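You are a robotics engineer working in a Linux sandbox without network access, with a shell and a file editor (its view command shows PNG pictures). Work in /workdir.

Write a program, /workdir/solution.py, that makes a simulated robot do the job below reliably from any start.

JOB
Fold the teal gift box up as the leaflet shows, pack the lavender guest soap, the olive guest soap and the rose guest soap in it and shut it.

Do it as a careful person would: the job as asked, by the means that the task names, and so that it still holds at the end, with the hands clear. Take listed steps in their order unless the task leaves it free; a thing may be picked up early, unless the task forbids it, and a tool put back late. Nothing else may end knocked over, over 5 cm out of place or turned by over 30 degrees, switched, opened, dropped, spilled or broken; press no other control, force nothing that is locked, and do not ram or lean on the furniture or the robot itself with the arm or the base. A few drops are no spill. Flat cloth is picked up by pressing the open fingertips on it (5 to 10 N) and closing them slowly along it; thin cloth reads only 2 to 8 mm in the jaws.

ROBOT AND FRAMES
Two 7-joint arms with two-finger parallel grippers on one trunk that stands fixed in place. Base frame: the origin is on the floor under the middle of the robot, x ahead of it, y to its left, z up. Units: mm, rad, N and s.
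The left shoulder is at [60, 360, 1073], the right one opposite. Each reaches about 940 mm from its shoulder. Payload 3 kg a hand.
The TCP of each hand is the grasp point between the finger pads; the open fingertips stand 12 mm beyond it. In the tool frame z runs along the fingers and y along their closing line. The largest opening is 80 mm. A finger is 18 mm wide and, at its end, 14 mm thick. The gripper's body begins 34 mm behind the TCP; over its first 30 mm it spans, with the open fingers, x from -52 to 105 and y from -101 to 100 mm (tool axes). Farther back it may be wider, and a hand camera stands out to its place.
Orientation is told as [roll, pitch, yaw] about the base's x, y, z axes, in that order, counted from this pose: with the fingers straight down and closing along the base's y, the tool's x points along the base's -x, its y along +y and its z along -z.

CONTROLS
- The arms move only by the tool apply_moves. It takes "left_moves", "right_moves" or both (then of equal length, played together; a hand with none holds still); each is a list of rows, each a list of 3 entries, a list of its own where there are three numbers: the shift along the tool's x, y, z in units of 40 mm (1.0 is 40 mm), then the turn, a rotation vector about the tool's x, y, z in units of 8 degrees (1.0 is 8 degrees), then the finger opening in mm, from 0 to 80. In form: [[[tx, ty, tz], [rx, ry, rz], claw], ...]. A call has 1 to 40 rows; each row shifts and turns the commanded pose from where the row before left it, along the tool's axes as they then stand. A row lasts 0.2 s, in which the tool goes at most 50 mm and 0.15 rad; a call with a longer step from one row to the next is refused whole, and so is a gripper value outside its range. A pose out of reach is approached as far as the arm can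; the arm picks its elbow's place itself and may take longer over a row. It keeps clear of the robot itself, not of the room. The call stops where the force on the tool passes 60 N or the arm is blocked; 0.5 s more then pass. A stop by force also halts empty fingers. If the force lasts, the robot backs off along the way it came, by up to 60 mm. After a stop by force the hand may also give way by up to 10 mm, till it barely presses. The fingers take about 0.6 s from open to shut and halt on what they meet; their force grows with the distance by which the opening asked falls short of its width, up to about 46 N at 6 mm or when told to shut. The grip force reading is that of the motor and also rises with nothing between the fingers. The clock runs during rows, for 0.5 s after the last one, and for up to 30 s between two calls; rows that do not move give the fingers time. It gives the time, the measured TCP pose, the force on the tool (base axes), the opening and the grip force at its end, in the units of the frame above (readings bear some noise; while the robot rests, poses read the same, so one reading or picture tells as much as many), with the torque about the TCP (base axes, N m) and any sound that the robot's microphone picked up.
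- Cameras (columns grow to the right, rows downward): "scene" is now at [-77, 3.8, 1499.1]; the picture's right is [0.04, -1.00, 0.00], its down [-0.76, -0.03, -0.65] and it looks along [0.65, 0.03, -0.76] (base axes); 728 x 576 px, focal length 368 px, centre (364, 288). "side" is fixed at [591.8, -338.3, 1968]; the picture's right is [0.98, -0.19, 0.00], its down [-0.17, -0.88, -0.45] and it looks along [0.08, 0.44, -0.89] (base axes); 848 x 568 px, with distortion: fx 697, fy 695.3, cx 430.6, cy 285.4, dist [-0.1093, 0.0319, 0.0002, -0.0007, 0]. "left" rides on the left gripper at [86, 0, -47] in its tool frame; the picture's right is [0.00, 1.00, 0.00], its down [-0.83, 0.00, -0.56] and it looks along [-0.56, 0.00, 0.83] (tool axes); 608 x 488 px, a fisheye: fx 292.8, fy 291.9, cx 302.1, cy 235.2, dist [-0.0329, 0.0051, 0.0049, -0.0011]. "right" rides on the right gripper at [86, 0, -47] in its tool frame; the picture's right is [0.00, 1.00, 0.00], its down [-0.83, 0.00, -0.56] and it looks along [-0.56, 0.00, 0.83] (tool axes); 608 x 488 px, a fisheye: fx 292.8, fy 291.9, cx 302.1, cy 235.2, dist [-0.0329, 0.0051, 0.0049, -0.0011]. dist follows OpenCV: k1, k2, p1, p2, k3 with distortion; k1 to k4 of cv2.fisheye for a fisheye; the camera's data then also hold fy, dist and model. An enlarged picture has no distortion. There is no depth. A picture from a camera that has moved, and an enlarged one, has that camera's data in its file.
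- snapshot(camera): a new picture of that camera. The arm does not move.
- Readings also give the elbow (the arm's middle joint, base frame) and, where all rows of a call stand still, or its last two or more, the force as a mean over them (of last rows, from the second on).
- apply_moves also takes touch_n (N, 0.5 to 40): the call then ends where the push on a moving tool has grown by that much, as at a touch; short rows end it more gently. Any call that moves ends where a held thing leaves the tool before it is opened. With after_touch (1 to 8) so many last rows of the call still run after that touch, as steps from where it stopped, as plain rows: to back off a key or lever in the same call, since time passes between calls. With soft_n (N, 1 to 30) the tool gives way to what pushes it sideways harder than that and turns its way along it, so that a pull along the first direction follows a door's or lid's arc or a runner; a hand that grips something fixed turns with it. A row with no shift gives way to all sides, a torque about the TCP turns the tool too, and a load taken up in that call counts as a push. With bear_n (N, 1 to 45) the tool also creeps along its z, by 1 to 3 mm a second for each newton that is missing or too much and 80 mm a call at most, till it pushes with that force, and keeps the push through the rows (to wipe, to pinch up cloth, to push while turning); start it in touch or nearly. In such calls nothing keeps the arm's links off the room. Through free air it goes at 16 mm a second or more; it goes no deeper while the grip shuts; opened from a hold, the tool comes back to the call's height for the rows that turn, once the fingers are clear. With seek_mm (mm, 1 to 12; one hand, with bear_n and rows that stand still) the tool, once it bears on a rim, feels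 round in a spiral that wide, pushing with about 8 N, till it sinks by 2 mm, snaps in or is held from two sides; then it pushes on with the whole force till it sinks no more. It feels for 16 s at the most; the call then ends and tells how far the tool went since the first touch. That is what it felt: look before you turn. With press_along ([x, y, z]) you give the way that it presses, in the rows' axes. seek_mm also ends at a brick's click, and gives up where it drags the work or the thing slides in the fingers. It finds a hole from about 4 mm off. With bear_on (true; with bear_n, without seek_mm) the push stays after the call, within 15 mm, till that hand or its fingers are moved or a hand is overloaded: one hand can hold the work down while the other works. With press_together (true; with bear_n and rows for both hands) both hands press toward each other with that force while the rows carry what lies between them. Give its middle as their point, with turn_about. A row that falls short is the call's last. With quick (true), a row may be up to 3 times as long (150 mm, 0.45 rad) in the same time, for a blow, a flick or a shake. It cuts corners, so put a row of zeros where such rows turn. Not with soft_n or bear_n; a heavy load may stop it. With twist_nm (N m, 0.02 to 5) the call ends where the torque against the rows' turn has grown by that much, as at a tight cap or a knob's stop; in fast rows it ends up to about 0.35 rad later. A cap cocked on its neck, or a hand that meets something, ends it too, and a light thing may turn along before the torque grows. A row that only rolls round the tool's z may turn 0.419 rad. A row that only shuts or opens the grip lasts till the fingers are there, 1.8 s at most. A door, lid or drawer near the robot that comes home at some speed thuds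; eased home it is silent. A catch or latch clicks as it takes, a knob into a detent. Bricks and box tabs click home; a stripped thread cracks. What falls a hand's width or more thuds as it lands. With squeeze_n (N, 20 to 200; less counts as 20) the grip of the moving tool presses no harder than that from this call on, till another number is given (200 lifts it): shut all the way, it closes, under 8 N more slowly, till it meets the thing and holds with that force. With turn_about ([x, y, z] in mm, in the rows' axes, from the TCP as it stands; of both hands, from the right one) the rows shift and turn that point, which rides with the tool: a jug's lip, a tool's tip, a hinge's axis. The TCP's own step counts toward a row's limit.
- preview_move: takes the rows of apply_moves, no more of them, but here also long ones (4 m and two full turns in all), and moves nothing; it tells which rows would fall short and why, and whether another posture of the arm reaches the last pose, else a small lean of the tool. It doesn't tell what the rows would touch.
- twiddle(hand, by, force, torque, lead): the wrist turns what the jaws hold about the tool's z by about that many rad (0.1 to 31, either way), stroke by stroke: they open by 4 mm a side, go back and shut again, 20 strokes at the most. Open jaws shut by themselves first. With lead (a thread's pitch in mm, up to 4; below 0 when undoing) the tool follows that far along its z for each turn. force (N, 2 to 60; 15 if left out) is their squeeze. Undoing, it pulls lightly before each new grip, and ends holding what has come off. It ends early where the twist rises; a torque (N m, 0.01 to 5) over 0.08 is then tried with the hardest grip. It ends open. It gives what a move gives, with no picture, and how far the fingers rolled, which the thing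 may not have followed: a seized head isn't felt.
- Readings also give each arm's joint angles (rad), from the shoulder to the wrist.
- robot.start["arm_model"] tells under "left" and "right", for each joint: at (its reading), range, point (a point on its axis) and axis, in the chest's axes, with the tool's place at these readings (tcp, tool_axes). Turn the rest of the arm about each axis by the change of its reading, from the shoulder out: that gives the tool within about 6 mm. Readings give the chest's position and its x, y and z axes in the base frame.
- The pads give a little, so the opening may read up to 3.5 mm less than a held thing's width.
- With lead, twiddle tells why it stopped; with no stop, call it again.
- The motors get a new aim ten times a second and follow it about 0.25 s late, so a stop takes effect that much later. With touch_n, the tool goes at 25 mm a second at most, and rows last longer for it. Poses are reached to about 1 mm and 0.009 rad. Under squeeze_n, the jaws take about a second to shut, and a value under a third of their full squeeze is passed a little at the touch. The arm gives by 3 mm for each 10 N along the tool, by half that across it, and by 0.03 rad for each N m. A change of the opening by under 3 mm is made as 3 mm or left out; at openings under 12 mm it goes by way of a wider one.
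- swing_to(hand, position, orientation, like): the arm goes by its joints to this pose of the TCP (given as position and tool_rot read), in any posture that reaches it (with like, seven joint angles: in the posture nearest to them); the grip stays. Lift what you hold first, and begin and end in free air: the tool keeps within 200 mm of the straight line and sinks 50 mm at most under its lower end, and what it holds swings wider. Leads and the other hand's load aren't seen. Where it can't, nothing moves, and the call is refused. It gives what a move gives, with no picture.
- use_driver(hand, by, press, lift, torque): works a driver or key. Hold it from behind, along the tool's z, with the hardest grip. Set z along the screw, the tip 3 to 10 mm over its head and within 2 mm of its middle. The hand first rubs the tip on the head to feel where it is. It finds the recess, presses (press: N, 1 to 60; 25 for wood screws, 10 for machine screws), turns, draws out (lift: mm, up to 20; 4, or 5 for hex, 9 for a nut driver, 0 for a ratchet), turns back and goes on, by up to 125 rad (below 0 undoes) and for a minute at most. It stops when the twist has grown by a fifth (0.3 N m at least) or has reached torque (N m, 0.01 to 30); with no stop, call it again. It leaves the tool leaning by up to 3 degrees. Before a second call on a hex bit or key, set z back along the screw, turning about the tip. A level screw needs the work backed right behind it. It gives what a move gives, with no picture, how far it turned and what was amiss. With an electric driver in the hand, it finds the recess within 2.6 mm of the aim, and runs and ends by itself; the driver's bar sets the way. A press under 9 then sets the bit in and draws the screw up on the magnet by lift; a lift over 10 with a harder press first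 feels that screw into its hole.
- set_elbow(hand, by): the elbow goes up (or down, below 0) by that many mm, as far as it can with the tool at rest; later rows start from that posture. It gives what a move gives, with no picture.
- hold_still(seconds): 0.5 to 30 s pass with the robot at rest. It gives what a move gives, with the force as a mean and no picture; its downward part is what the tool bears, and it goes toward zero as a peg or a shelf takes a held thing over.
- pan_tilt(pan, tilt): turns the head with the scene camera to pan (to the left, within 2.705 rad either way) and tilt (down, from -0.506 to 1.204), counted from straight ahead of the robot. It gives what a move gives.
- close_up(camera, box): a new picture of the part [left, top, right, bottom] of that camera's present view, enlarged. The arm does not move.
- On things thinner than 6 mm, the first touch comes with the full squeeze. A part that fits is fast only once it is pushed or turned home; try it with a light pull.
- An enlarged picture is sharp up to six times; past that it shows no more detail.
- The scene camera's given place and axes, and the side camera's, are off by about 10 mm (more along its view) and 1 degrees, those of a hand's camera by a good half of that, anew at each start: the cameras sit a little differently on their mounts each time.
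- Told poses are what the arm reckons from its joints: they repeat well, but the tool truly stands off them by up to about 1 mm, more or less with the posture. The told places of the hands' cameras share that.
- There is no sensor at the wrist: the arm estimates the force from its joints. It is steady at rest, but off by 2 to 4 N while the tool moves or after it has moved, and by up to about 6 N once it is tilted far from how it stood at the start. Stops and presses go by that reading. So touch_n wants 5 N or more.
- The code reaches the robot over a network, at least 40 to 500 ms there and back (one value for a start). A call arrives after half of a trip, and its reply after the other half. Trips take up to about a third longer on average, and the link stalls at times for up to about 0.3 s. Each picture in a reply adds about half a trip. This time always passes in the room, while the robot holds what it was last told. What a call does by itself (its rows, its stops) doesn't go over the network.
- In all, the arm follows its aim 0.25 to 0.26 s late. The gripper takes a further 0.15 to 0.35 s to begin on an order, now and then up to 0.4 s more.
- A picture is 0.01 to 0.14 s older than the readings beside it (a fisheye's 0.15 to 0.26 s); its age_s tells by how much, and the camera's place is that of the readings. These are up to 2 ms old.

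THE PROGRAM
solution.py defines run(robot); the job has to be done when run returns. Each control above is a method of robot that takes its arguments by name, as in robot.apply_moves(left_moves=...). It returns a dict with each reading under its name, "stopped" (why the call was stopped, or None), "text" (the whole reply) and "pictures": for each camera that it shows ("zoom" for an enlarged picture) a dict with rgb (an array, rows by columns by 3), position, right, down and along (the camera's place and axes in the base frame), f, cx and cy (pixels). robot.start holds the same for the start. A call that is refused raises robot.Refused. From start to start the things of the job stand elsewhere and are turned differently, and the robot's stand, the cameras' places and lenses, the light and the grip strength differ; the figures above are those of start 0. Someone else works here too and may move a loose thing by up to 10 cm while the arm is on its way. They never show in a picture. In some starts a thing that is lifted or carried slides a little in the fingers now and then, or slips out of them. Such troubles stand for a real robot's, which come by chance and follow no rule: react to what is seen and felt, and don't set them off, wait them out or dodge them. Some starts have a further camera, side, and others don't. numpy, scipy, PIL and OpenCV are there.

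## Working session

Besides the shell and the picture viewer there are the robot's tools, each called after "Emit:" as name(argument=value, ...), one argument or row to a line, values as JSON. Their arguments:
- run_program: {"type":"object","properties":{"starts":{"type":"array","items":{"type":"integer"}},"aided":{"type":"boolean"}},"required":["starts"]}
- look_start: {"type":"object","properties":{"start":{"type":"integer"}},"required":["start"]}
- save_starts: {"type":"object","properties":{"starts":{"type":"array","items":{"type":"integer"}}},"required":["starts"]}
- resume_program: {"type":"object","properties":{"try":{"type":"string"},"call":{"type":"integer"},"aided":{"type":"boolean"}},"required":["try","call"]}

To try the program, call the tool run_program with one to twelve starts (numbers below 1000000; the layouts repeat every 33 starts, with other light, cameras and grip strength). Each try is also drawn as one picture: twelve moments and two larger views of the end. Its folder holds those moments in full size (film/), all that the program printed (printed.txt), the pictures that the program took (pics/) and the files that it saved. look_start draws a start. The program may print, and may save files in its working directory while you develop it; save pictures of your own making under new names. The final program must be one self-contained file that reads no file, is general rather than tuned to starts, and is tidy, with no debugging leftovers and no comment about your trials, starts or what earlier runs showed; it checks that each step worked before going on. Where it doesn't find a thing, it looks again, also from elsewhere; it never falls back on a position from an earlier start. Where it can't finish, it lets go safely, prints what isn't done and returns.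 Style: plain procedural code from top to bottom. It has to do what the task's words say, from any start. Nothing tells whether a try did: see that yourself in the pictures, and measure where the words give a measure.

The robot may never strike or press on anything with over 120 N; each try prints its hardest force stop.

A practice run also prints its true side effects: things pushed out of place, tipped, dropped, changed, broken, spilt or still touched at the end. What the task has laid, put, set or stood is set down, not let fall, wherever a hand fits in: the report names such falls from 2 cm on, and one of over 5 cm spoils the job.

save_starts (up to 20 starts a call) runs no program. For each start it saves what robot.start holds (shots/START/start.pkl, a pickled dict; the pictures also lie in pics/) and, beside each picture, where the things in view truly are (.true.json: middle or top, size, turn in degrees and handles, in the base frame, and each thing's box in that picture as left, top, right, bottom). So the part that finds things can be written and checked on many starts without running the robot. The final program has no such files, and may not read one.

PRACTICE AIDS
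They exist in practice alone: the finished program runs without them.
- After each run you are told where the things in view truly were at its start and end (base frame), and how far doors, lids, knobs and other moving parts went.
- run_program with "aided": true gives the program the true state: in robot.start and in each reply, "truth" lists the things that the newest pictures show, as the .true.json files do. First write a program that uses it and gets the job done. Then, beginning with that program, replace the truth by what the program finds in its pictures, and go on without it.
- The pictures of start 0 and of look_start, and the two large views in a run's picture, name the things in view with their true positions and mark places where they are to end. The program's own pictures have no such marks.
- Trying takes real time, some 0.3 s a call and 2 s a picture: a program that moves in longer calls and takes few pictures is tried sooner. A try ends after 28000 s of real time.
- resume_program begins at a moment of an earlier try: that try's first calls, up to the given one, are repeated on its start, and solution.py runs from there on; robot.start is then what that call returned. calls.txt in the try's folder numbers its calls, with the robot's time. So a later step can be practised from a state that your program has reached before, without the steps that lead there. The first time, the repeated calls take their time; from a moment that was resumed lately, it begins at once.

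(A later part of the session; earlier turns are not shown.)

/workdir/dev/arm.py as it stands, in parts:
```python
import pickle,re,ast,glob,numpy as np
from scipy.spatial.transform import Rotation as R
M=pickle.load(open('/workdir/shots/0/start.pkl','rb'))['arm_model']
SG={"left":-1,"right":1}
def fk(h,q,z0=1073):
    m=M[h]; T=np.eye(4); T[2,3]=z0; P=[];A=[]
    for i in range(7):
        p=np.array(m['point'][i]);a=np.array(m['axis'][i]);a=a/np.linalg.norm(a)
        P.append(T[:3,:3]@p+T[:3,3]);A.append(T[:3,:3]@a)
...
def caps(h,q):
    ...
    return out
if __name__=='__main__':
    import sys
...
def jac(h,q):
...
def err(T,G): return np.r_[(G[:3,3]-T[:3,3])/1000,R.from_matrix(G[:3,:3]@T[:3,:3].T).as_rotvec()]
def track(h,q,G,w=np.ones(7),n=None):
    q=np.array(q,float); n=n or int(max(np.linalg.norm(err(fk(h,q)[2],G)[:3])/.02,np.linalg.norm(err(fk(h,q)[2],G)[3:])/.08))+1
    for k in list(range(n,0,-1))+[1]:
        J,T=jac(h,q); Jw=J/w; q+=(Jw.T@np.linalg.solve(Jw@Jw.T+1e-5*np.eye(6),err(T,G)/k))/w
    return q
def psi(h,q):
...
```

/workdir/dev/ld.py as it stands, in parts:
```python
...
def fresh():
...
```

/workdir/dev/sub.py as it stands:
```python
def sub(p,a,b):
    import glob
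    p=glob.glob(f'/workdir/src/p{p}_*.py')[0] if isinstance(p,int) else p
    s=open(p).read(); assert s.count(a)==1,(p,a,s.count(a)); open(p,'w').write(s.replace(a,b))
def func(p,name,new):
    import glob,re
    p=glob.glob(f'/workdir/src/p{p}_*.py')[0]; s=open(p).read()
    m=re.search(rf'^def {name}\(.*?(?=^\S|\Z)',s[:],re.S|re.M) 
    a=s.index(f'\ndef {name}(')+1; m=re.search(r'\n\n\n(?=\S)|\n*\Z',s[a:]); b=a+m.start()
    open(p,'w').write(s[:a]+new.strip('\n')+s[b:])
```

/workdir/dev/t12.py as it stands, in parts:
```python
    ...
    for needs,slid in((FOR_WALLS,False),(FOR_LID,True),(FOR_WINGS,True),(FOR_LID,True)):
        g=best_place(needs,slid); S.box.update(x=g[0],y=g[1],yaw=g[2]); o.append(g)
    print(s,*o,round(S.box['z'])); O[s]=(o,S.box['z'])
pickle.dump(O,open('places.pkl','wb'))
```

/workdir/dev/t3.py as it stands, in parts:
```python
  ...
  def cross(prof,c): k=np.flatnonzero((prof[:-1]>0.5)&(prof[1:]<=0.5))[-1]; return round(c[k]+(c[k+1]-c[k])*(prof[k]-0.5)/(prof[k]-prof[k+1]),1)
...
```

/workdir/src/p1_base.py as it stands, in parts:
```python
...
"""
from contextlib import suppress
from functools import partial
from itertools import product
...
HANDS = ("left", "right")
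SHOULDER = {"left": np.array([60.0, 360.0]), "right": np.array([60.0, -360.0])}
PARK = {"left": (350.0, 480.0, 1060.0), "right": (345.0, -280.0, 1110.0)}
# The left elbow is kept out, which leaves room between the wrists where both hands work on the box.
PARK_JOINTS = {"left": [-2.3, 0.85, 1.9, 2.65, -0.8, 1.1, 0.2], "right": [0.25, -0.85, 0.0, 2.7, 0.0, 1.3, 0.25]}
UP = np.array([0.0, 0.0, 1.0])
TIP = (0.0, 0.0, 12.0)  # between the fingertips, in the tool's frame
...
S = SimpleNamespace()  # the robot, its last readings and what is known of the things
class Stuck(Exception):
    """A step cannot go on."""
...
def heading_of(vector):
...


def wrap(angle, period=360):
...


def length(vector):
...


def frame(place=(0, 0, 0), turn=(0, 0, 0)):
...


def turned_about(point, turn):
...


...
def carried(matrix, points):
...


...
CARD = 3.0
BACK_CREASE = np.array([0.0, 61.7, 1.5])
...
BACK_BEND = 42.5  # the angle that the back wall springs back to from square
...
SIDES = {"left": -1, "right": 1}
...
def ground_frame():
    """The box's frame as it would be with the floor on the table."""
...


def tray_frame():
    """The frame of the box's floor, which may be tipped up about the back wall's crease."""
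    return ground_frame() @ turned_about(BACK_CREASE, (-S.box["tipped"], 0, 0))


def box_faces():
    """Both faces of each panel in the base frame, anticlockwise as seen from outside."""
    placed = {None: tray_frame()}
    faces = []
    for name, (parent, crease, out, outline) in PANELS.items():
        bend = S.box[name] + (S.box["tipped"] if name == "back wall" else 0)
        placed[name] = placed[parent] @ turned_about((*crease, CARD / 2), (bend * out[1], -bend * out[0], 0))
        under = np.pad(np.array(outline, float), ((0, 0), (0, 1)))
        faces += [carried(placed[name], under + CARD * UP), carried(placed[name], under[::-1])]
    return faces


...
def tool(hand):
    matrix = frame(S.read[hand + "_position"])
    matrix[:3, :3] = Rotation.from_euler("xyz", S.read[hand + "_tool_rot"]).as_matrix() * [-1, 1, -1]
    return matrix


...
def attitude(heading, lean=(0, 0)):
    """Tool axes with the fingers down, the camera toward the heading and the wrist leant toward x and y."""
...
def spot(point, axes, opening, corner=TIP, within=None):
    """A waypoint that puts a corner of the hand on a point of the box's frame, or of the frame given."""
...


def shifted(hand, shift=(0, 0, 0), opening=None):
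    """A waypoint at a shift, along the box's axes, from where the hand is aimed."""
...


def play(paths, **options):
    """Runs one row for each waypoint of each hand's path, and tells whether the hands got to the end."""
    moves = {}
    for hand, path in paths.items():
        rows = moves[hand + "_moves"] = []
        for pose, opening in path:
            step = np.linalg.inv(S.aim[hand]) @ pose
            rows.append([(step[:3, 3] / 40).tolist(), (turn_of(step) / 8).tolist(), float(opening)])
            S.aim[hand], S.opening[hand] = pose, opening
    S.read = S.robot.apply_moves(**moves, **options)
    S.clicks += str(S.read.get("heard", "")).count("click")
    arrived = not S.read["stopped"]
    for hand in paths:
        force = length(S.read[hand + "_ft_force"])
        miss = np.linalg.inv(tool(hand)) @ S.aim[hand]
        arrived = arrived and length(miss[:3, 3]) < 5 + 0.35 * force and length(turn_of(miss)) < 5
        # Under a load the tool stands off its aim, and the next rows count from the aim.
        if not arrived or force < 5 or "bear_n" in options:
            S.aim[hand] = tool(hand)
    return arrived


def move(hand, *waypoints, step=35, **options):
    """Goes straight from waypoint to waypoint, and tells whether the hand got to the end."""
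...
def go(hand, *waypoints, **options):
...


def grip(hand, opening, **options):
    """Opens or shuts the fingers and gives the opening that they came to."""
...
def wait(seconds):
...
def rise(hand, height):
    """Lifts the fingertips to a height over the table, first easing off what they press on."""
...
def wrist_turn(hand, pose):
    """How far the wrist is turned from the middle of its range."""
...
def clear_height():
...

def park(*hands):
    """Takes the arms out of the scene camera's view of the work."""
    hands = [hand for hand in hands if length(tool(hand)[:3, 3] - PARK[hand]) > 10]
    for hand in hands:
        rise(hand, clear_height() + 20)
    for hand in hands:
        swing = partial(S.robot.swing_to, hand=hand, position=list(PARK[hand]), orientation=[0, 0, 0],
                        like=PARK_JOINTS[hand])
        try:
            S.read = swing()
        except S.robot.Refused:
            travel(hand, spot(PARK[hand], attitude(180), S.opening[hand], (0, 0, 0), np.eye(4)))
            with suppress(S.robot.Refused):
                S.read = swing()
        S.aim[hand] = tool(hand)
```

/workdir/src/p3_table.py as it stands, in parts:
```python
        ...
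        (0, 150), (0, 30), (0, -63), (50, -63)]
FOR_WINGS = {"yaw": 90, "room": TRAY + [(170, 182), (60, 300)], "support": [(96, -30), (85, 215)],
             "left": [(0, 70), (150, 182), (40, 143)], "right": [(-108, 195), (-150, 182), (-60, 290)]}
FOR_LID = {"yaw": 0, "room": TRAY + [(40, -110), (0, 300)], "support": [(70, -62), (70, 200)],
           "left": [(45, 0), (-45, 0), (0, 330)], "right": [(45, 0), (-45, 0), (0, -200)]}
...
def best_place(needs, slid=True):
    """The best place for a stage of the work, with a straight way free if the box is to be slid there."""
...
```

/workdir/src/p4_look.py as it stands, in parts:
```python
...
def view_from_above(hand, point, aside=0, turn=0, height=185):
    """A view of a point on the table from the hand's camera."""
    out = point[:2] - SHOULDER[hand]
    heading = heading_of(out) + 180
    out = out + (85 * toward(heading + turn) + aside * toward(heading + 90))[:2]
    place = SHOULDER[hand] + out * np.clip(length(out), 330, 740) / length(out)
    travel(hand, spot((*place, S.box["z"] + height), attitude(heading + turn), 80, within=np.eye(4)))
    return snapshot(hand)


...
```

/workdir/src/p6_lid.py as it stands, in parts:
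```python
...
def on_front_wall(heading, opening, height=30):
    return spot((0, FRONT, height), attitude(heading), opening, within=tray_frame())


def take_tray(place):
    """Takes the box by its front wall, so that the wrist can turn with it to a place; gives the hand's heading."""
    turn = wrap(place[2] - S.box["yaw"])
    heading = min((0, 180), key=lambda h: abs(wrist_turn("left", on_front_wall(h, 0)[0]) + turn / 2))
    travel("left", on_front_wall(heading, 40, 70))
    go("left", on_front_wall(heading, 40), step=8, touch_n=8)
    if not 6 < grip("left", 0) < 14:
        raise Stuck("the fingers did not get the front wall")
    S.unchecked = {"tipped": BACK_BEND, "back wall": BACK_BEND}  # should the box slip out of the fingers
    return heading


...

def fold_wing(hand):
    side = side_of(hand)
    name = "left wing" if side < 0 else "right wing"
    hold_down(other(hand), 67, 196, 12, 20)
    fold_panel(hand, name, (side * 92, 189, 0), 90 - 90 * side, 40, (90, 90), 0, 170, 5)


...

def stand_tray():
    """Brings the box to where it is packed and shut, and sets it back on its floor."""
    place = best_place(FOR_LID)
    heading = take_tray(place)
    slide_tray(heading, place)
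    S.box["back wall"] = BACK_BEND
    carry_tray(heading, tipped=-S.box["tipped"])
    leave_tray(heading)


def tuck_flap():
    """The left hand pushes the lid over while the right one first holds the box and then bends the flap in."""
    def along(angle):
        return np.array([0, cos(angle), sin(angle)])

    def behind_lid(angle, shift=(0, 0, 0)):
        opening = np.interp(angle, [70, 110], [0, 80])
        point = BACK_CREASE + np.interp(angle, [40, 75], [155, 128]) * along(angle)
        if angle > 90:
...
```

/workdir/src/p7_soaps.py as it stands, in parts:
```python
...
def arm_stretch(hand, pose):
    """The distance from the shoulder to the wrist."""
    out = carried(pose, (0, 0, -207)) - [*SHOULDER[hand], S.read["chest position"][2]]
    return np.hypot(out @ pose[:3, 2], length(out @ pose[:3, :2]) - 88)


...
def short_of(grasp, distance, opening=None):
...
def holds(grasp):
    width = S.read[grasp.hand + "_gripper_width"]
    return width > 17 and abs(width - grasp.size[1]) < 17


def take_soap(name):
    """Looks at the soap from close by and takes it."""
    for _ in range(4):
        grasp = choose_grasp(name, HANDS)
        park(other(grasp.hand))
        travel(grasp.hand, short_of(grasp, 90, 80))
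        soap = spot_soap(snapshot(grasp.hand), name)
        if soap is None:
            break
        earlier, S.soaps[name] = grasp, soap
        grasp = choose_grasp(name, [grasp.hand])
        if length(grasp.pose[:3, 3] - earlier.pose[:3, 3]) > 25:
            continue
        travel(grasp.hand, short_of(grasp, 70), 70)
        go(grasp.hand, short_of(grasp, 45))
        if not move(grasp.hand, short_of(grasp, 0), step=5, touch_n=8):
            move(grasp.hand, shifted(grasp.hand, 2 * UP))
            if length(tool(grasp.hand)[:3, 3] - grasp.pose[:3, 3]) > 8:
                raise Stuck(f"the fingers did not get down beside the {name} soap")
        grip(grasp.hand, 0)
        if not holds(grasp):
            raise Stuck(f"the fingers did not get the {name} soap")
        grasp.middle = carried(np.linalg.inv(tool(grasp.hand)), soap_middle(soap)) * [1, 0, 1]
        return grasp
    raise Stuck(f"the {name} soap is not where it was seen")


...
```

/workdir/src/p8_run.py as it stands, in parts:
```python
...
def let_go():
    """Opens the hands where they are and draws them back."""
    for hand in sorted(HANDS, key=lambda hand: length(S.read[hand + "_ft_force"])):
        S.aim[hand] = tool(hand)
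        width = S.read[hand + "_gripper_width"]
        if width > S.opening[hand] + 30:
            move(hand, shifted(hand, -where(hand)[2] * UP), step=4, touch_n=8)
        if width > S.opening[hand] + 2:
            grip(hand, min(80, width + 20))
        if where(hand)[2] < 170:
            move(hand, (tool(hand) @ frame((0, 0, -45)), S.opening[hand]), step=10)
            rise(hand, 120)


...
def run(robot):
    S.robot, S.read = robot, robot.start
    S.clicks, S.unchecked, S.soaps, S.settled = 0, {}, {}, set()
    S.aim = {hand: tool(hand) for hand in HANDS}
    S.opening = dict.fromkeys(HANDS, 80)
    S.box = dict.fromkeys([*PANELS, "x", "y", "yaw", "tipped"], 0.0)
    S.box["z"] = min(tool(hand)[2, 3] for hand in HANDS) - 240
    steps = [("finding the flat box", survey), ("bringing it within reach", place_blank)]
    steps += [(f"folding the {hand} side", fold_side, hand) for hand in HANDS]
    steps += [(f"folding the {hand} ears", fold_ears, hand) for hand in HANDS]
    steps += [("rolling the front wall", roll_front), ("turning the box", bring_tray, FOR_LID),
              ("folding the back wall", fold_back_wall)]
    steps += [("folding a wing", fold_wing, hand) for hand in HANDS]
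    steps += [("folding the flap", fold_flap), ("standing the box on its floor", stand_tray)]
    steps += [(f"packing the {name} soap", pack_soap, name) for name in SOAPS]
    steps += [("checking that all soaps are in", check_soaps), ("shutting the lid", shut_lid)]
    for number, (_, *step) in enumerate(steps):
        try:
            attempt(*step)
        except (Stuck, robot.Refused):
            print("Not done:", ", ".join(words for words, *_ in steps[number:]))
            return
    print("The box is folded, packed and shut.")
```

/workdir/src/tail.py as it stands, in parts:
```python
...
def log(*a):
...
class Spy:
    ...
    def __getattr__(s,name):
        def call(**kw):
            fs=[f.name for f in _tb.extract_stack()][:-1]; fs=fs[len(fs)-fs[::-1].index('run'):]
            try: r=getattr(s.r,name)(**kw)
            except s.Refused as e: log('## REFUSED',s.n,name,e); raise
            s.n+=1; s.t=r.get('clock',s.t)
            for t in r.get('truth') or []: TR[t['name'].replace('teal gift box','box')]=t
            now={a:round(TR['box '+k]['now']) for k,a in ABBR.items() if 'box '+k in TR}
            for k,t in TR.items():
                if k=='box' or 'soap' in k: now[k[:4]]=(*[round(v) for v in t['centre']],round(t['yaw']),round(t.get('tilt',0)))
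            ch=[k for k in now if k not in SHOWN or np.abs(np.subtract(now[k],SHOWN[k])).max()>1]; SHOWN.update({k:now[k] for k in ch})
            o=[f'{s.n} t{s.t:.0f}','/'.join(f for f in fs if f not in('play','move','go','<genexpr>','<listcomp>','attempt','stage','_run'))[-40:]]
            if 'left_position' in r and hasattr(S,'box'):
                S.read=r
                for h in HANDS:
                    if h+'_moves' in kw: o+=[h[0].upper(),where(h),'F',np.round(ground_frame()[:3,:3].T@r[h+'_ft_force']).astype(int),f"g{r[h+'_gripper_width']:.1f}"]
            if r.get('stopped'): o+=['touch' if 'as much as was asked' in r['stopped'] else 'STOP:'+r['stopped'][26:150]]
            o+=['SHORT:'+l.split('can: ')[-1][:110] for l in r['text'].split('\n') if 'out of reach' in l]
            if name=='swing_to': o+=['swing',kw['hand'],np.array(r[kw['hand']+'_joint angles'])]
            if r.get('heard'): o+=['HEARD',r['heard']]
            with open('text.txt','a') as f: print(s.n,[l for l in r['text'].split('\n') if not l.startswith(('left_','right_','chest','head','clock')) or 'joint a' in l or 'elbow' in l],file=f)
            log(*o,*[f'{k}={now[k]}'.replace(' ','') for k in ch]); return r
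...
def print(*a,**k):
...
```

```bash
cd /workdir/dev && cat > mock.py <<'F'
exec(open('ld.py').read())
import arm,traceback
from scipy.optimize import least_squares
RG={h:np.array(arm.M[h]['range']) for h in HANDS}
PL=pickle.load(open('places.pkl','rb'))
PL[15]=([np.array(p,float) for p in([500,110,-75],[520,30,0],[680,90,95],[520,30,0])],745)
PL[5]=([np.array(p,float) for p in([620,0,-72],[640,-60,-10],[780,-30,80],[640,-60,-10])],745)
PL[8]=([np.array(p,float) for p in([600,150,-102],[630,60,15],[790,120,105],[630,60,15])],745)
def ik(h,G,ps,q0):
    r=least_squares(lambda q:np.r_[arm.err(arm.fk(h,q)[2],G)*10,np.radians(wrap(arm.psi(h,q)-ps))],np.clip(q0,RG[h][:,0]+.01,RG[h][:,1]-.01),bounds=RG[h].T); return r.x
def capsarr(h,q):
    c=arm.caps(h,q); u=np.linspace(0,1,7)[:,None]
    return np.vstack([a+(b-a)*u for a,b,r in c.values()]),np.repeat([r for a,b,r in c.values()],7),np.repeat(list(c),7)
class Mock:
    class Refused(Exception): pass
    def __init__(s): s.q={h:ik(h,frame(PARK[h])@frame(turn=(0,180,0)),arm.psi(h,PARK_JOINTS[h]),PARK_JOINTS[h]) for h in HANDS}; s.rec=[]; s.start={'arm_model':arm.M}; s.w={h:80 for h in HANDS}
    def read(s):
        r={'stopped':None,'chest position':[0,0,1073],'text':''}
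        for h in HANDS:
            T=arm.fk(h,s.q[h])[2]; r[h+'_position']=T[:3,3]; r[h+'_tool_rot']=Rotation.from_matrix(T[:3,:3]*[-1,1,-1]).as_euler('xyz'); r[h+'_ft_force']=np.zeros(3); r[h+'_gripper_width']=max(9.6,s.w[h]); r[h+'_joint angles']=s.q[h]
        return r
    def note(s):
        (a,ra,na),(b,rb,nb)=(capsarr(h,s.q[h]) for h in HANDS)
        d=length(a[:,None]-b)-ra[:,None]-rb; d+=12*((na=='hand')[:,None]&(nb=='hand')); i,j=np.unravel_index(d.argmin(),d.shape)
        m=np.array([np.minimum(s.q[h]-RG[h][:,0],RG[h][:,1]-s.q[h]) for h in HANDS]); hi,ji=np.unravel_index(m.argmin(),m.shape)
        fs=[f for f in traceback.extract_stack() if f.filename=='<string>' and f.name not in('play','move','go','<genexpr>','note','apply_moves','swing_to','<module>','<lambda>','job')]
        s.rec.append(dict(step=STEP[0],at=f'{fs[-1].name}' if fs else '',cl=d.min(),pair=f'{na[i]}-{nb[j]}',m=m.min(),j='LR'[hi]+str(ji+1),q={h:s.q[h].copy() for h in HANDS},R=(b,rb)))
    def apply_moves(s,**kw):
        mv={h:kw[h+'_moves'] for h in HANDS if h+'_moves' in kw}; G={h:arm.fk(h,s.q[h])[2] for h in mv}
        for k in range(len(next(iter(mv.values())))):
            for h in mv:
                t,r,s.w[h]=mv[h][k]; G[h]=G[h]@frame(np.array(t)*40,np.array(r)*8); s.q[h]=arm.track(h,s.q[h],G[h],n=2)
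            if k%2: s.note()
        s.note(); return s.read()
    def swing_to(s,hand,position,orientation,like):
        G=frame(position); G[:3,:3]=Rotation.from_euler('xyz',orientation).as_matrix()*[-1,1,-1]; q0=s.q[hand]; q1=arm.track(hand,like,G,n=12)
        for u in np.linspace(0,1,8): s.q[hand]=q0+(q1-q0)*u; s.note()
        return s.read()
    def hold_still(s,seconds): return s.read()
STEP=['']
def touch_down(hand,depth,step=1): move(hand,shifted(hand,-8*UP))
def bear(*a,**k): pass
def look(): park(*HANDS); S.unchecked={}
def job(key,only=None):
    places,z=PL[key]; it=iter(places[1:]); globals()['best_place']=lambda *a,**k: next(it)
    fresh(); S.box.update(zip(('x','y','yaw'),places[0]),z=z); S.robot=Mock(); S.read=S.robot.read(); S.clicks=2; S.unchecked={}; S.aim={h:tool(h) for h in HANDS}; S.opening=dict.fromkeys(HANDS,80)
    steps=[(fold_side,h) for h in HANDS]+[(fold_ears,h) for h in HANDS]+[(roll_front,),(bring_tray,FOR_LID),(fold_back_wall,)]+[(fold_wing,h) for h in HANDS]+[(fold_flap,),(stand_tray,),(shut_lid,)]
    for f,*a in steps:
        STEP[0]=f.__name__
        try: f(*a)
        except Stuck as e: print(key,f.__name__,'STUCK',e); S.aim={h:tool(h) for h in HANDS}; look()
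    return S.robot.rec
def report(keys=None):
    R={k:job(k) for k in keys or PL}
    for st in dict.fromkeys(r['step'] for r in next(iter(R.values()))):
        c=sorted((min((r for r in rec if r['step']==st),key=lambda r:r['cl'])|{'k':k} for k,rec in R.items()),key=lambda r:r['cl'])
        m=sorted((min((r for r in rec if r['step']==st),key=lambda r:r['m'])|{'k':k} for k,rec in R.items()),key=lambda r:r['m'])
        print(st,'| CL',*[f"{r['k']}:{r['cl']:.0f}" for r in c[:6]],c[0]['at'],c[0]['pair'],'| LIM',*[f"{r['k']}:{r['m']:.2f}{r['j']}" for r in m[:5]],m[0]['at'])
    return R
if __name__=='__main__': report()
F
time python mock.py
```

```text
3 stand_tray STUCK the left hand did not get where it was sent (it fell short)
37 stand_tray STUCK the left hand did not get where it was sent (it fell short)
fold_side | CL 3:-6 15:-4 47:-1 5:10 9:82 2:82 fold_panel j6-j6 | LIM 15:-0.39L3 3:-0.27L3 5:-0.22L3 47:-0.18L3 0:0.18L1 fold_panel
fold_ears | CL 5:16 3:34 47:37 15:37 37:37 8:37 rise j7-j6 | LIM 9:0.24L4 15:0.24L4 3:0.26L4 2:0.27L4 44:0.28L4 travel
roll_front | CL 5:12 8:44 6:50 9:53 7:53 44:53 roll_front j7-j6 | LIM 3:0.19R6 15:0.25R4 0:0.28L1 2:0.28L1 37:0.28L1 roll_front
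bring_tray | CL 3:115 5:153 47:164 15:166 8:240 37:249 rise j6-hand | LIM 9:0.21L4 15:0.22L4 2:0.23L4 3:0.24L4 44:0.24L4 travel
fold_back_wall | CL 3:149 5:175 15:180 47:191 8:261 37:271 travel j7-hand | LIM 8:-0.53L2 37:-0.51L2 47:-0.50L2 3:-0.48L2 5:-0.47L2 carry_tray
fold_wing | CL 3:-58 8:-45 47:-44 15:-41 5:19 37:19 fold_panel j6-j6 | LIM 9:0.25L4 3:0.26L4 2:0.26L4 15:0.26L4 18:0.27L4 travel
fold_flap | CL 5:27 8:28 3:28 47:28 37:28 15:28 lift_edge j6-j7 | LIM 47:0.28L1 5:0.28L1 0:0.28L1 2:0.28L1 37:0.28L1 park
stand_tray | CL 15:114 5:128 47:147 9:148 3:157 2:159 rise fore-hand | LIM 47:-1.50L3 3:-1.49L7 5:-1.46L3 8:-1.42L3 9:-1.27L6 carry_tray
shut_lid | CL 8:56 2:56 15:56 37:56 9:56 6:56 tuck_flap hand-cam | LIM 7:0.28L1 47:0.28L1 0:0.28L1 2:0.28L1 3:0.28L1 travel
real	0m28.530s
user	0m28.505s
sys	0m0.172s
```

```bash
cd /workdir/dev && cat > t13.py <<'F'
exec(open('mock.py').read().split("if __name__")[0])
def guess(h,G,ps):
    b=-SIDES[h]*-heading_of(G[:2,3]-SHOULDER[h]); return np.radians([b-1.6*ps,45,1.5*ps,120,-1.7*ps,45,0])+[0,0,0,0,0,0,np.radians(-SIDES[h]*wrist_turn(h,G))-.785]
def sim(poses,ps):
    h='left'; G=frame(60*UP)@poses[0]; q=ik(h,G,ps,guess(h,G,ps)); worst=(9,0)
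    if length(arm.err(arm.fk(h,q)[2],G))>.01: return (-9,0)
    for G in poses:
        q=arm.track(h,q,G); m=np.minimum(q-RG[h][:,0],RG[h][:,1]-q); worst=min(worst,(m.min(),m.argmin()+1))
    return worst
def path(hd,*states):
    o=[]
    for a,b in zip(states,states[1:]):
        for u in np.linspace(0,1,8):
            S.box.update(zip(('x','y','yaw','tipped'),np.array(a)+(np.array(b)-a)*u)); o.append(on_front_wall(hd,0)[0])
    return o
fresh()
for name in('bring','back','stand'):
  for hd in(0,180):
    row=[]
    for ps in(-30,-15,0,15,30,45,60):
        W=[]
        for k,(P,z) in PL.items():
            S.box['z']=z; W0,A,B,A2=[tuple(p) for p in P]
            st={'bring':[W0+(0,),A+(0,)],'back':[A+(0,),A+(92,),A+(42,),B+(42,)],'stand':[B+(42,),A+(42,),A+(0,)]}[name]
            W.append((*sim(path(hd,*st),ps),k))
        w=min(W); row.append(f'{ps}: {w[0]:.2f} j{w[1]} ({sum(x[0]<.05 for x in W)})')
    print(name,hd,' | '.join(row))
F
time python t13.py
```

```text
bring 0 -30: -9.00 j0 (13) | -15: -9.00 j0 (12) | 0: -1.64 j7 (11) | 15: -1.97 j7 (10) | 30: -9.00 j0 (10) | 45: -9.00 j0 (10) | 60: -9.00 j0 (10)
bring 180 -30: 0.44 j4 (0) | -15: 0.41 j4 (0) | 0: 0.31 j4 (0) | 15: 0.41 j4 (0) | 30: 0.44 j4 (0) | 45: 0.45 j4 (0) | 60: 0.39 j2 (0)
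back 0 -30: -0.92 j7 (13) | -15: -0.92 j7 (13) | 0: -1.59 j7 (13) | 15: -0.24 j2 (13) | 30: -0.39 j2 (13) | 45: -0.48 j2 (13) | 60: -0.55 j2 (13)
back 180 -30: -0.02 j6 (2) | -15: -0.29 j5 (6) | 0: -1.21 j5 (11) | 15: -0.24 j2 (12) | 30: -0.39 j2 (13) | 45: -1.19 j7 (13) | 60: -1.13 j7 (13)
stand 0 -30: -0.39 j7 (7) | -15: -2.41 j4 (8) | 0: -4.76 j4 (11) | 15: -1.29 j6 (11) | 30: -4.05 j6 (10) | 45: -0.47 j6 (6) | 60: -0.15 j6 (3)
stand 180 -30: -0.03 j7 (1) | -15: -9.00 j0 (10) | 0: -9.00 j0 (10) | 15: -9.00 j0 (11) | 30: -9.00 j0 (13) | 45: -9.00 j0 (13) | 60: -9.00 j0 (13)
real	0m31.551s
user	0m31.692s
sys	0m0.044s
```

```bash
cd /workdir/dev && python - <<'F'
s=open('arm.py').read()
s=s.replace("J,T=jac(h,q); Jw=J/w; q+=(Jw.T@np.linalg.solve(Jw@Jw.T+1e-5*np.eye(6),err(T,G)/k))/w",
"""J,T=jac(h,q); e=err(T,G)/k; w=np.ones(7); rg=np.array(M[h]['range'])
        for _ in range(2):
            Jw=J/w; dq=(Jw.T@np.linalg.solve(Jw@Jw.T+1e-5*np.eye(6),e))/w
            hit=((q+dq<rg[:,0])|(q+dq>rg[:,1]))&(np.arange(7)==1)
            if not hit.any(): break
            w[hit]=30
        q+=dq""")
open('arm.py','w').write(s)
s=open('t13.py').read()
s=s.replace("'back':[A+(0,),A+(92,),A+(42,),B+(42,)],'stand':[B+(42,),A+(42,),A+(0,)]","'back':[A+(0,),A+(92,),A+(0,)],'toB':[A+(0,),B+(0,),B+(42,)],'stand':[B+(42,),B+(0,),A+(0,)]").replace("('bring','back','stand')","('back','toB','stand')").replace("RG[h][:,1]-q);","RG[h][:,1]-q); m[1]=9;")
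open('t13.py','w').write(s)
s=open('mock.py').read()
s=s.replace("for h in HANDS]); hi,ji","for h in HANDS]); m[:,1]+=.5; hi,ji")
open('mock.py','w').write(s)
F
time python t13.py
```

```text
back 0 -30: -0.92 j7 (13) | -15: -0.92 j7 (13) | 0: -0.73 j7 (13) | 15: -0.21 j7 (5) | 30: -0.16 j7 (4) | 45: -0.15 j7 (4) | 60: -0.20 j7 (6)
back 180 -30: 0.44 j4 (0) | -15: 0.44 j4 (0) | 0: 0.43 j4 (0) | 15: 0.32 j4 (0) | 30: 0.33 j4 (0) | 45: 0.32 j4 (0) | 60: 0.33 j4 (0)
toB 0 -30: -73.14 j7 (3) | -15: -114.99 j3 (2) | 0: -14.12 j3 (3) | 15: -27.22 j4 (3) | 30: -112.22 j5 (1) | 45: -19.49 j4 (3) | 60: -23.96 j7 (3)
toB 180 -30: -60.95 j3 (3) | -15: -14.21 j7 (3) | 0: -87.84 j5 (5) | 15: -29.95 j1 (13) | 30: -9.72 j3 (13) | 45: -22.26 j3 (13) | 60: -12.09 j4 (13)
stand 0 -30: -6.97 j4 (2) | -15: -33.18 j5 (2) | 0: -8.06 j5 (2) | 15: -3.16 j5 (3) | 30: -21.23 j3 (2) | 45: -44.84 j1 (3) | 60: -21.68 j5 (3)
stand 180 -30: -25.22 j3 (3) | -15: -9.00 j0 (7) | 0: -15.57 j5 (11) | 15: -30.27 j3 (13) | 30: -40.12 j1 (13) | 45: -9.00 j0 (13) | 60: -9.00 j0 (13)
real	0m34.143s
user	0m33.973s
sys	0m0.112s
```

```bash
cd /workdir/dev && python - <<'F'
s=open('t13.py').read()
s=s.replace("'toB':[A+(0,),B+(0,),B+(42,)],'stand':[B+(42,),B+(0,),A+(0,)]","'toB':[A+(0,),B+(42,)],'stand':[B+(42,),A+(0,)],'toB2':[A+(0,),Mi+(0,),B+(42,)],'stand2':[B+(42,),Mi+(0,),A+(0,)]").replace("('back','toB','stand')","('toB','stand','toB2','stand2')").replace("for p in P]","for p in P]; Mi=tuple(P[1]+(P[2]-P[1])*[.5,.5,.8])").replace("for hd in(0,180)","for hd in(0,)")
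open('t13.py','w').write(s)
F
time python t13.py
```

```text
toB 0 -30: 0.37 j7 (0) | -15: 0.37 j5 (0) | 0: -0.06 j6 (3) | 15: 0.19 j6 (0) | 30: 0.25 j6 (0) | 45: 0.70 j4 (0) | 60: 0.63 j5 (0)
stand 0 -30: 0.33 j7 (0) | -15: 0.11 j6 (0) | 0: -0.19 j6 (3) | 15: 0.68 j4 (0) | 30: 0.69 j4 (0) | 45: 0.69 j5 (0) | 60: 0.62 j5 (0)
toB2 0 -30: -0.06 j4 (1) | -15: -0.63 j4 (1) | 0: -4.19 j7 (1) | 15: -0.64 j4 (1) | 30: -0.00 j4 (1) | 45: -6.91 j4 (1) | 60: -0.63 j4 (1)
stand2 0 -30: -0.45 j4 (1) | -15: -0.08 j4 (1) | 0: -0.46 j4 (1) | 15: -0.45 j4 (1) | 30: -1.42 j4 (1) | 45: -1.35 j3 (1) | 60: 0.18 j4 (0)
real	0m18.919s
user	0m19.037s
sys	0m0.046s
```

```bash
cd /workdir && cat > dev/edge.py <<'F'
import re,glob,sys
for f in sorted(sum((glob.glob(f'/workdir/runs/{p}*/log.txt') for p in sys.argv[1:]),[])):
    L=open(f).read().split('\n'); o=[]
    for i,l in enumerate(L):
        if 'lift_edge/bear' in l:
            g=lambda s:[float(x) for x in re.search(r'[LR] \[([^]]*)\]',s)[1].split()]
            F=re.search(r'F \[([^]]*)\]',l)[1].split()
            t=g(L[i-2]); a=g(L[i-1]); b=g(l); h=re.search(r' ([LR]) \[',l)[1]
            up=re.search(r'\b(LS|RS|WT|LW|RW|FL)=(\d+)',L[i+1])
            o.append(f"{h}:{up[0] if up else 'MISS'} t{t[2]} {a[2]}>{b[2]} d{max(abs(a[0]-b[0]),abs(a[1]-b[1])):.0f} fz{F[2]}")
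    print(f.split('/')[-2],' | '.join(o))
F
python dev/edge.py 03[3-9] 04
```

```text
033_start18 L:LS=46 t6.4 0.7>0.6 d7 fz-1 | R:RS=46 t6.6 1.1>1.1 d8 fz1 | R:MISS t-4.3 1.1>0.8 d5 fz2
033_start47 L:LS=46 t6.0 0.9>1.0 d8 fz3 | R:RS=49 t6.8 1.7>1.7 d6 fz2 | R:WT=8 t6.4 1.5>1.5 d7 fz4
033_start7 L:LS=46 t7.3 0.7>0.3 d5 fz3 | R:RS=46 t7.1 0.6>0.6 d8 fz1 | R:WT=9 t-5.2 1.2>0.6 d7 fz-2
034_start7 L:MISS t7.0 0.7>0.6 d2 fz1
035_start7 L:LS=48 t0.7 0.7>1.4 d7 fz2 | R:RS=47 t0.6 1.4>1.4 d7 fz2
036_start7 R:WT=47 t-4.3 1.4>0.4 d9 fz0
037_start7 
038_start4 L:LS=48 t0.5 0.9>1.6 d6 fz0 | R:RS=46 t0.4 0.5>1.1 d6 fz2 | R:WT=36 t-4.2 1.5>1.6 d5 fz3
038_start47 
038_start7 L:LS=48 t0.6 1.0>1.5 d6 fz1 | R:RS=46 t0.8 1.0>1.7 d9 fz2 | R:WT=17 t-3.9 2.2>0.8 d9 fz-1 | R:MISS t-3.5 1.7>1.2 d13 fz0 | R:MISS t-3.3 1.6>1.7 d13 fz0
039_start4 L:LS=47 t0.7 1.2>1.6 d5 fz1 | R:RS=48 t0.3 0.9>0.9 d6 fz4 | R:WT=47 t-3.8 1.3>1.0 d5 fz3 | R:WT=56 t-2.5 -0.2>2.9 d12 fz9 | L:RW=49 t0.7 1.3>1.2 d6 fz1 | R:LW=51 t0.5 0.9>0.9 d8 fz3 | R:FL=46 t0.4 0.6>1.1 d6 fz4
039_start47 L:LS=47 t1.0 1.5>1.7 d8 fz4 | R:RS=49 t1.7 2.2>2.6 d7 fz2 | R:WT=46 t1.6 1.5>2.5 d8 fz4 | L:RW=49 t0.9 1.0>1.4 d6 fz0 | R:LW=49 t1.9 2.3>1.9 d7 fz2 | R:FL=44 t1.7 2.2>2.9 d4 fz4
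040_start4 
041_start4 
042_start4 
043_start4 
044_start4 
045_start0 L:LS=46 t1.1 1.7>2.1 d6 fz-1 | R:RS=46 t1.3 1.6>2.4 d10 fz1 | R:WT=48 t-4.8 1.0>0.6 d12 fz1 | L:RW=48 t0.6 1.0>1.3 d6 fz-2 | R:MISS t1.4 2.3>2.0 d16 fz3 | R:MISS t1.3 1.7>2.3 d18 fz2 | R:LW=49 t1.3 1.9>1.2 d8 fz1 | R:FL=45 t1.3 1.8>2.5 d7 fz7
045_start3 L:LS=47 t0.9 1.5>1.7 d7 fz2 | R:RS=48 t1.0 1.4>1.9 d6 fz0 | R:WT=44 t-4.3 2.2>1.9 d5 fz3
045_start47 L:LS=46 t0.7 0.7>1.5 d7 fz1 | R:RS=48 t1.4 1.6>2.4 d6 fz3 | R:WT=48 t1.1 1.6>2.0 d8 fz2
045_start7 L:LS=48 t0.5 0.6>1.0 d6 fz2 | R:RS=48 t-0.0 0.9>1.1 d8 fz3 | R:WT=44 t-4.2 1.9>-0.3 d7 fz1 | L:RW=50 t0.2 0.9>1.2 d5 fz3 | R:LW=48 t0.5 1.1>0.5 d7 fz2 | R:FL=44 t0.4 0.4>1.3 d4 fz6
```

```bash
cd /workdir && cp -r src src_bak_045 && python - <<'F'
exec(open('dev/sub.py').read())
sub(1,'''# The left elbow is kept out, which leaves room between the wrists where both hands work on the box.
PARK_JOINTS = {"left": [-2.3, 0.85, 1.9, 2.65, -0.8, 1.1, 0.2], "right": [0.25, -0.85, 0.0, 2.7, 0.0, 1.3, 0.25]}
''','''ELBOW_OUT = {"left": 42, "right": 18}  # leaves room between the wrists where both hands work on the box
''')
sub(1,'from scipy.spatial.transform import Rotation','from scipy.optimize import least_squares\nfrom scipy.spatial.transform import Rotation')
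func(1,'tray_frame','''
def tray_frame():
    """The frame of the box's floor. Tipped by 0 the box stands on its floor, and by 1 it rests on its back wall."""
    return ground_frame() @ turned_about(BACK_CREASE, (-S.box["tipped"] * S.box["back wall"], 0, 0))
''')
sub(1,'''        bend = S.box[name] + (S.box["tipped"] if name == "back wall" else 0)
        placed[name] = placed[parent] @ turned_about((*crease, CARD / 2), (bend * out[1], -bend * out[0], 0))
''','''        placed[name] = placed[parent] @ turned_about((*crease, CARD / 2), S.box[name] * np.cross((*out, 0), UP))
''')
func(1,'travel','''
def posture(hand, pose, swivel):
    """Joint angles, in rad, that put the tool at a pose with the elbow swung outward by an angle."""
    model, side = S.arm_model[hand], SIDES[hand]

    def misses(angles):
        link, joints = frame(S.read["chest position"]), []
        for point, axis, turn in zip(model["point"], np.array(model["axis"]), np.degrees(angles - model["at"])):
            joints.append(carried(link, point))
            link = link @ turned_about(point, turn * axis)
        elbow, wrist = joints[3] - joints[0], joints[4] - joints[0]
        out = np.cross(wrist, UP)
        swung = np.degrees(np.arctan2(side * elbow @ out, elbow @ np.cross(out, wrist) / length(wrist)))
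        askew = link[:3, :3] @ np.transpose(model["tool_axes"]) - pose[:3, :3]
        return [*(carried(link, model["tcp"]) - pose[:3, 3]), *(100 * askew.ravel()), swung - swivel]

    bearing = side * heading_of(pose[:2, 3] - SHOULDER[hand])
    guess = [bearing - 1.6 * swivel, 45, 1.5 * swivel, 120, -1.5 * swivel, 55, -side * wrist_turn(hand, pose) - 45]
    return least_squares(misses, np.radians(guess), max_nfev=30).x


def swing(hand, pose, swivel=0):
    """Goes through free air by the joints, and tells whether the robot found a way."""
    orientation = Rotation.from_matrix(pose[:3, :3] * [-1, 1, -1]).as_euler("xyz")
    try:
        S.read = S.robot.swing_to(hand=hand, position=pose[:3, 3].tolist(), orientation=orientation.tolist(),
                                  like=posture(hand, pose, swivel).tolist())
    except S.robot.Refused:
        return False
    S.aim[hand] = tool(hand)
    return True


def is_parked(hand):
    return length(tool(hand)[:3, 3] - PARK[hand]) < 10


def travel(hand, waypoint, height=None, elbow_out=True):
    """Goes up, across and down to a waypoint, with the wrist turning the way that its joint allows."""
    height, (end, opening) = height or clear_height(), waypoint
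    over = frame(max(0, S.box["z"] + height - carried(end, TIP)[2]) * UP) @ end
    if is_parked(hand):
        swing(hand, frame((PARK[hand] - over[:3, 3]) * [0.3, 0.3, 0.5]) @ over, ELBOW_OUT[hand] * elbow_out)
    rise(hand, height)
    start = S.aim[hand]
    turn = wrist_turn(hand, end) - wrist_turn(hand, start)
    turn += wrap(heading_of(end[:3, 0]) - heading_of(start[:3, 0]) - turn)
    halfway = frame((over[:3, 3] - start[:3, 3]) / 2) @ turned_about(start[:3, 3], turn / 2 * UP) @ start
    go(hand, *[(pose, opening) for pose in ([halfway] if abs(turn) > 120 else []) + [over, end]])
''')
func(1,'park','''
def park(*hands):
    """Takes the arms out of the scene camera's view of the work."""
    hands = [hand for hand in hands if not is_parked(hand)]
    for hand in hands:
        rise(hand, clear_height() + 20)
    for hand in hands:
        pose, opening = spot(PARK[hand], attitude(180), S.opening[hand], (0, 0, 0), np.eye(4))
        if not swing(hand, pose):
            travel(hand, (pose, opening))
''')
sub(1,'from contextlib import suppress\n','')
sub(4,'attitude(heading + turn), 80, within=np.eye(4)))','attitude(heading + turn), 80, within=np.eye(4)), elbow_out=False)')
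sub(7,'travel(grasp.hand, short_of(grasp, 90, 80))','travel(grasp.hand, short_of(grasp, 90, 80), elbow_out=False)')
sub(8,'S.robot, S.read = robot, robot.start','S.robot, S.read, S.arm_model = robot, robot.start, robot.start["arm_model"]')

# tray
sub(3,'FOR_WINGS = {"yaw": 90, ','FOR_WINGS = {"yaw": 90, "tipped": 1, ')
sub(3,'FOR_LID = {"yaw": 0, ','FOR_LID = {"yaw": 0, "tipped": 0, ')
s=open('src/p6_lid.py').read()
a=s.index('def take_tray'); b=s.index('def fold_wing')
s=s[:a]+'''def take_tray(heading):
    """Takes the box by its front wall."""
    travel("left", on_front_wall(heading, 40, 70))
    go("left", on_front_wall(heading, 40), step=8, touch_n=8)
    if not 6 < grip("left", 0) < 14:
        raise Stuck("the fingers did not get the front wall")


def carry_tray(heading, goal):
    """Slides, turns and tips the box that the left hand holds."""
    changes = {key: value - S.box[key] for key, value in goal.items()}
    rows = int(max(abs(change) / {"x": 15, "y": 15, "tipped": 0.1}.get(key, 4) for key, change in changes.items())) + 1
    states, path = [], []
    for _ in range(rows):
        S.box.update({key: S.box[key] + change / rows for key, change in changes.items()})
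        states.append(dict(S.box))
        path.append(on_front_wall(heading, 0))
    if not move("left", *path) or S.read["left_gripper_width"] < 6:
        S.box.update(states[np.argmin([length(pose[:3, 3] - tool("left")[:3, 3]) for pose, _ in path])])
        S.unchecked["tipped"] = 1
        raise Stuck("the box was not carried all the way")


def leave_tray(heading):
    grip("left", 40)
    go("left", on_front_wall(heading, 40, 75), step=12)
    look()


def bring_tray(needs):
    """Brings the box to a place that suits the next stage of the work."""
    x, y, yaw = best_place(needs)
    turn = wrap(yaw - S.box["yaw"])
    heading = min((0, 180), key=lambda h: abs(wrap(wrist_turn("left", on_front_wall(h, 0)[0]) + turn / 2)))
    take_tray(heading)
    carry_tray(heading, {"x": x, "y": y, "yaw": S.box["yaw"] + turn, "tipped": needs["tipped"]})
    leave_tray(heading)


def fold_back_wall():
    """Tips the tray up against the back wall, which the table holds, and sets it back on its floor."""
    take_tray(180)
    S.unchecked["back wall"] = BACK_BEND
    carry_tray(180, {"tipped": 1})
    carry_tray(180, {"back wall": 92})
    wait(3)
    carry_tray(180, {"back wall": BACK_BEND})
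    carry_tray(180, {"tipped": 0})
    leave_tray(180)
    if S.box["back wall"] < BACK_BEND - 12:
        raise Stuck("the back wall did not stay folded")
    S.box["back wall"] = BACK_BEND


'''+s[b:]
a=s.index('def stand_tray'); b=s.index('def tuck_flap')
s=s[:a]+s[b:]
open('src/p6_lid.py','w').write(s)
sub(8,'("folding the back wall", fold_back_wall)]','("folding the back wall", fold_back_wall), ("laying the lid on the table", bring_tray, FOR_WINGS)]')
sub(8,'stand_tray)]','bring_tray, FOR_LID)]')

sub('dev/mock.py',"ik(h,frame(PARK[h])@frame(turn=(0,180,0)),arm.psi(h,PARK_JOINTS[h]),PARK_JOINTS[h])","posture(h,frame(PARK[h])@frame(turn=(0,180,0)),0)")
sub('dev/mock.py',"STEP=['']","STEP=['']; S.arm_model=arm.M; S.read={'chest position':[0,0,1073]}")
sub('dev/mock.py',"(fold_back_wall,)]","(fold_back_wall,),(bring_tray,FOR_WINGS)]")
sub('dev/mock.py',"(stand_tray,)","(bring_tray,FOR_LID)")
sub('dev/mock.py',"for u in np.linspace(0,1,8): s.q[hand]=q0+(q1-q0)*u; s.note()","""p0=arm.fk(hand,q0)[2][:3,3]; v=G[:3,3]-p0; dev=0; sink=0
        for u in np.linspace(0,1,8): s.q[hand]=q0+(q1-q0)*u; s.note(); p=arm.fk(hand,s.q[hand])[2][:3,3]; dev=max(dev,length(np.cross(p-p0,v))/length(v)); sink=max(sink,min(p0[2],G[2,3])-p[2])
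        SW.append((round(dev),round(sink),round(abs(q1-like).max(),2),hand,STEP[0]))""")
sub('dev/mock.py',"class Mock:","SW=[]\nclass Mock:")
sub('dev/mock.py',"    return R\n","    print([max(SW,key=lambda w:w[i]) for i in range(3)])\n    return R\n")
F
cd dev; time python mock.py
```

```text
fold_side | CL 3:65 9:82 44:82 18:82 2:82 7:82 fold_panel l6-j6 | LIM 47:-1.95R3 5:-1.60R3 8:-0.20R1 3:-0.18R1 15:-0.15R1 swing
fold_ears | CL 5:37 47:37 3:37 8:37 37:37 6:37 fold_ear j7-j7 | LIM 15:-1.90R3 3:-0.19R1 9:0.21L4 0:0.26L4 2:0.26L4 swing
roll_front | CL 3:-24 5:-22 47:14 15:23 8:39 6:43 travel j7-j6 | LIM 2:-1.97R3 0:-1.85R3 9:-0.87R1 44:-0.82R1 18:-0.82R1 swing
bring_tray | CL 3:115 5:132 47:158 15:174 8:222 37:238 travel j6-hand | LIM 9:0.26L4 0:0.26L4 2:0.26L4 3:0.26L4 37:0.26L4 swing
fold_back_wall | CL 3:71 15:119 5:125 47:126 8:192 37:194 rise j6-hand | LIM 0:0.26L4 2:0.26L4 3:0.26L4 37:0.26L4 7:0.26L4 swing
fold_wing | CL 3:-8 15:-6 5:19 47:19 8:19 37:19 rise hand-j6 | LIM 2:-1.66R3 37:-1.64R3 44:-1.53R3 18:-1.52R3 0:-1.52R3 swing
fold_flap | CL 5:9 47:20 8:28 3:28 37:28 15:28 fold_panel j6-j6 | LIM 44:-1.79R3 18:-0.65R1 9:-0.63R1 2:-0.59R1 0:-0.52R1 swing
shut_lid | CL 18:56 9:56 2:56 8:56 44:56 6:56 tuck_flap hand-cam | LIM 18:-0.41R1 9:-0.38R1 2:-0.36R1 7:-0.33R1 44:-0.27R1 tuck_flap
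[(381, 241, np.float64(0.0), 'right', 'fold_side'), (376, 249, np.float64(0.0), 'right', 'fold_side'), (62, 8, np.float64(0.0), 'right', 'fold_side')]
real	0m42.156s
user	0m41.927s
sys	0m0.194s
```

```bash
cd /workdir && python - <<'F'
exec(open('dev/sub.py').read())
sub(1,"return least_squares(misses, np.radians(guess), max_nfev=30).x","""limits = np.transpose(model["range"])
    return least_squares(misses, np.clip(np.radians(guess), *limits), bounds=limits, x_scale=0.1, max_nfev=40).x""")
sub(1,"[0.3, 0.3, 0.5]","[0.05, 0.05, 0.15]")
F
cd dev; time python mock.py
```

```text
fold_side | CL 5:72 47:82 44:82 15:82 9:82 8:82 rise hand-j6 | LIM 0:0.26L4 2:0.26L4 3:0.26L4 37:0.26L4 7:0.26L4 swing
fold_ears | CL 8:37 5:37 47:37 6:37 3:37 37:37 fold_ear j7-j7 | LIM 9:0.23L4 0:0.26L4 2:0.26L4 3:0.26L4 37:0.26L4 travel
roll_front | CL 8:36 6:41 9:53 44:53 47:53 37:53 roll_front j6-j7 | LIM 3:-0.44R1 9:0.26L4 0:0.26L4 2:0.26L4 37:0.26L4 roll_front
bring_tray | CL 3:121 5:139 47:156 15:174 8:227 37:241 travel j6-hand | LIM 0:0.26L4 2:0.26L4 3:0.26L4 37:0.26L4 7:0.26L4 swing
fold_back_wall | CL 3:72 15:119 5:126 47:126 8:192 37:194 rise j6-hand | LIM 0:0.26L4 2:0.26L4 3:0.26L4 37:0.26L4 7:0.26L4 swing
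fold_wing | CL 5:19 47:19 8:19 37:19 3:19 6:19 rise j7-hand | LIM 3:-0.18R1 0:0.26L4 2:0.26L4 37:0.26L4 7:0.26L4 press_on
fold_flap | CL 5:25 47:28 8:28 37:28 6:28 0:28 lift_edge j6-j7 | LIM 0:0.26L4 2:0.26L4 3:0.26L4 37:0.26L4 7:0.26L4 swing
shut_lid | CL 18:56 15:56 9:56 2:56 3:56 8:56 tuck_flap hand-cam | LIM 0:0.26L4 2:0.26L4 3:0.26L4 37:0.26L4 7:0.26L4 swing
[(195, 127, np.float64(0.0), 'left', 'fold_wing'), (186, 135, np.float64(0.0), 'left', 'shut_lid'), (95, 0, np.float64(0.0), 'right', 'fold_side')]
real	0m40.829s
user	0m40.794s
sys	0m0.140s
```

```bash
cd /workdir/dev && cat > t14.py <<'F'
exec(open('mock.py').read().split("if __name__")[0])
fresh(); P,z=PL[3]; S.box.update(zip(('x','y','yaw'),P[0]),z=z)
G=spot((53,-183,140),attitude(0),0)[0]; print(G[:3,3])
for ps in(0,6,12,18,25): print(ps,posture('right',G,ps))
def devi(h,q0,q1):
    p0,p1=arm.fk(h,q0)[2][:3,3],arm.fk(h,q1)[2][:3,3]; v=p1-p0; Q=np.array([arm.fk(h,q0+(q1-q0)*u)[2][:3,3] for u in np.linspace(0,1,11)])
    return length(np.cross(Q-p0,v)).max()/length(v),min(p0[2],p1[2])-Q[:,2].min()
for h,parks in(('left',[((350,480,1060),p) for p in(20,40,55,70)]+[((380,520,1060),p) for p in(40,55,70)]),('right',[((345,-280,1110),p) for p in(0,10,20,30)])):
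  Qs=[]
  for k,(P,z) in PL.items():
    for p in P[:3]:
        S.box.update(zip(('x','y','yaw'),p),z=z); Qs.append(posture(h,spot((0,0,150),attitude(90-p[2] if h=='left' else 270-p[2]),0)[0],ELBOW_OUT[h]))
  for pk,ps in parks:
    q0=posture(h,frame(pk)@frame(turn=(0,180,0)),ps); D=np.array([devi(h,q0,q) for q in Qs]); print(h,pk,ps,q0,arm.fk(h,q0)[0][3],np.median(D,0),D.max(0))
F
python t14.py
```

```text
[352.3 -58.7 900.4]
0 [ 0.8 -0.1  0.   2.7  0.   0.5 -0.9]
6 [ 1.8 -0.1 -1.1  2.7 -0.2  0.6 -0.7]
12 [ 2.1 -0.2 -1.3  2.6 -0.4  0.6 -0.6]
18 [ 2.2 -0.3 -1.4  2.6 -0.6  0.6 -0.5]
25 [-0.9  0.4  1.7  2.6 -0.7  0.7 -0.3]
left (350, 480, 1060) 20 [ 0.  -0.8 -0.4  2.8 -0.3  1.2 -0.1] [-113.8  391.2 1347.8] [113.5  28.6] [214.4  78.7]
left (350, 480, 1060) 40 [-2.8  0.9  2.5  2.7 -0.5  1.3  0.1] [-127.9  482.5 1310.5] [66.6  0. ] [215.6  51.8]
left (350, 480, 1060) 55 [-2.6  1.1  2.3  2.7 -0.7  1.4  0.3] [-125.4  546.5 1266.7] [49.4  0. ] [202.3  83.1]
left (350, 480, 1060) 70 [-2.4  1.3  2.2  2.7 -0.9  1.6  0.4] [-110.1  601.7 1212. ] [32.9  0. ] [208.1 113.5]
left (380, 520, 1060) 40 [-2.7  0.8  2.3  2.6 -0.6  1.2  0. ] [ -94.9  494.6 1327.1] [69.  0.] [218.3  37.4]
left (380, 520, 1060) 55 [-2.5  1.   2.2  2.6 -0.8  1.4  0.2] [ -98.3  556.8 1280.1] [54.8  0. ] [204.4  71.9]
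left (380, 520, 1060) 70 [-2.3  1.2  2.1  2.6 -0.9  1.6  0.3] [ -88.7  609.5 1222.4] [40.5  0. ] [207.9 107.2]
right (345, -280, 1110) 0 [ 0.3 -0.9  0.   2.7  0.   1.3  0.3] [-117.  -409.7 1342.9] [113.8   0. ] [205.6   0. ]
right (345, -280, 1110) 10 [ 0.5 -0.9 -0.1  2.7 -0.1  1.3  0.4] [-102.7 -453.3 1340.4] [118.   0.] [206.1   0. ]
right (345, -280, 1110) 20 [ 0.6 -0.9 -0.3  2.7 -0.2  1.3  0.5] [ -84.4 -495.3 1332.8] [127.   0.] [211.6   0. ]
right (345, -280, 1110) 30 [-2.3  0.9  2.7  2.7 -0.3  1.4  0.6] [ -62.3 -535.1 1320.1] [105.3  16.5] [243.9 101.6]
```

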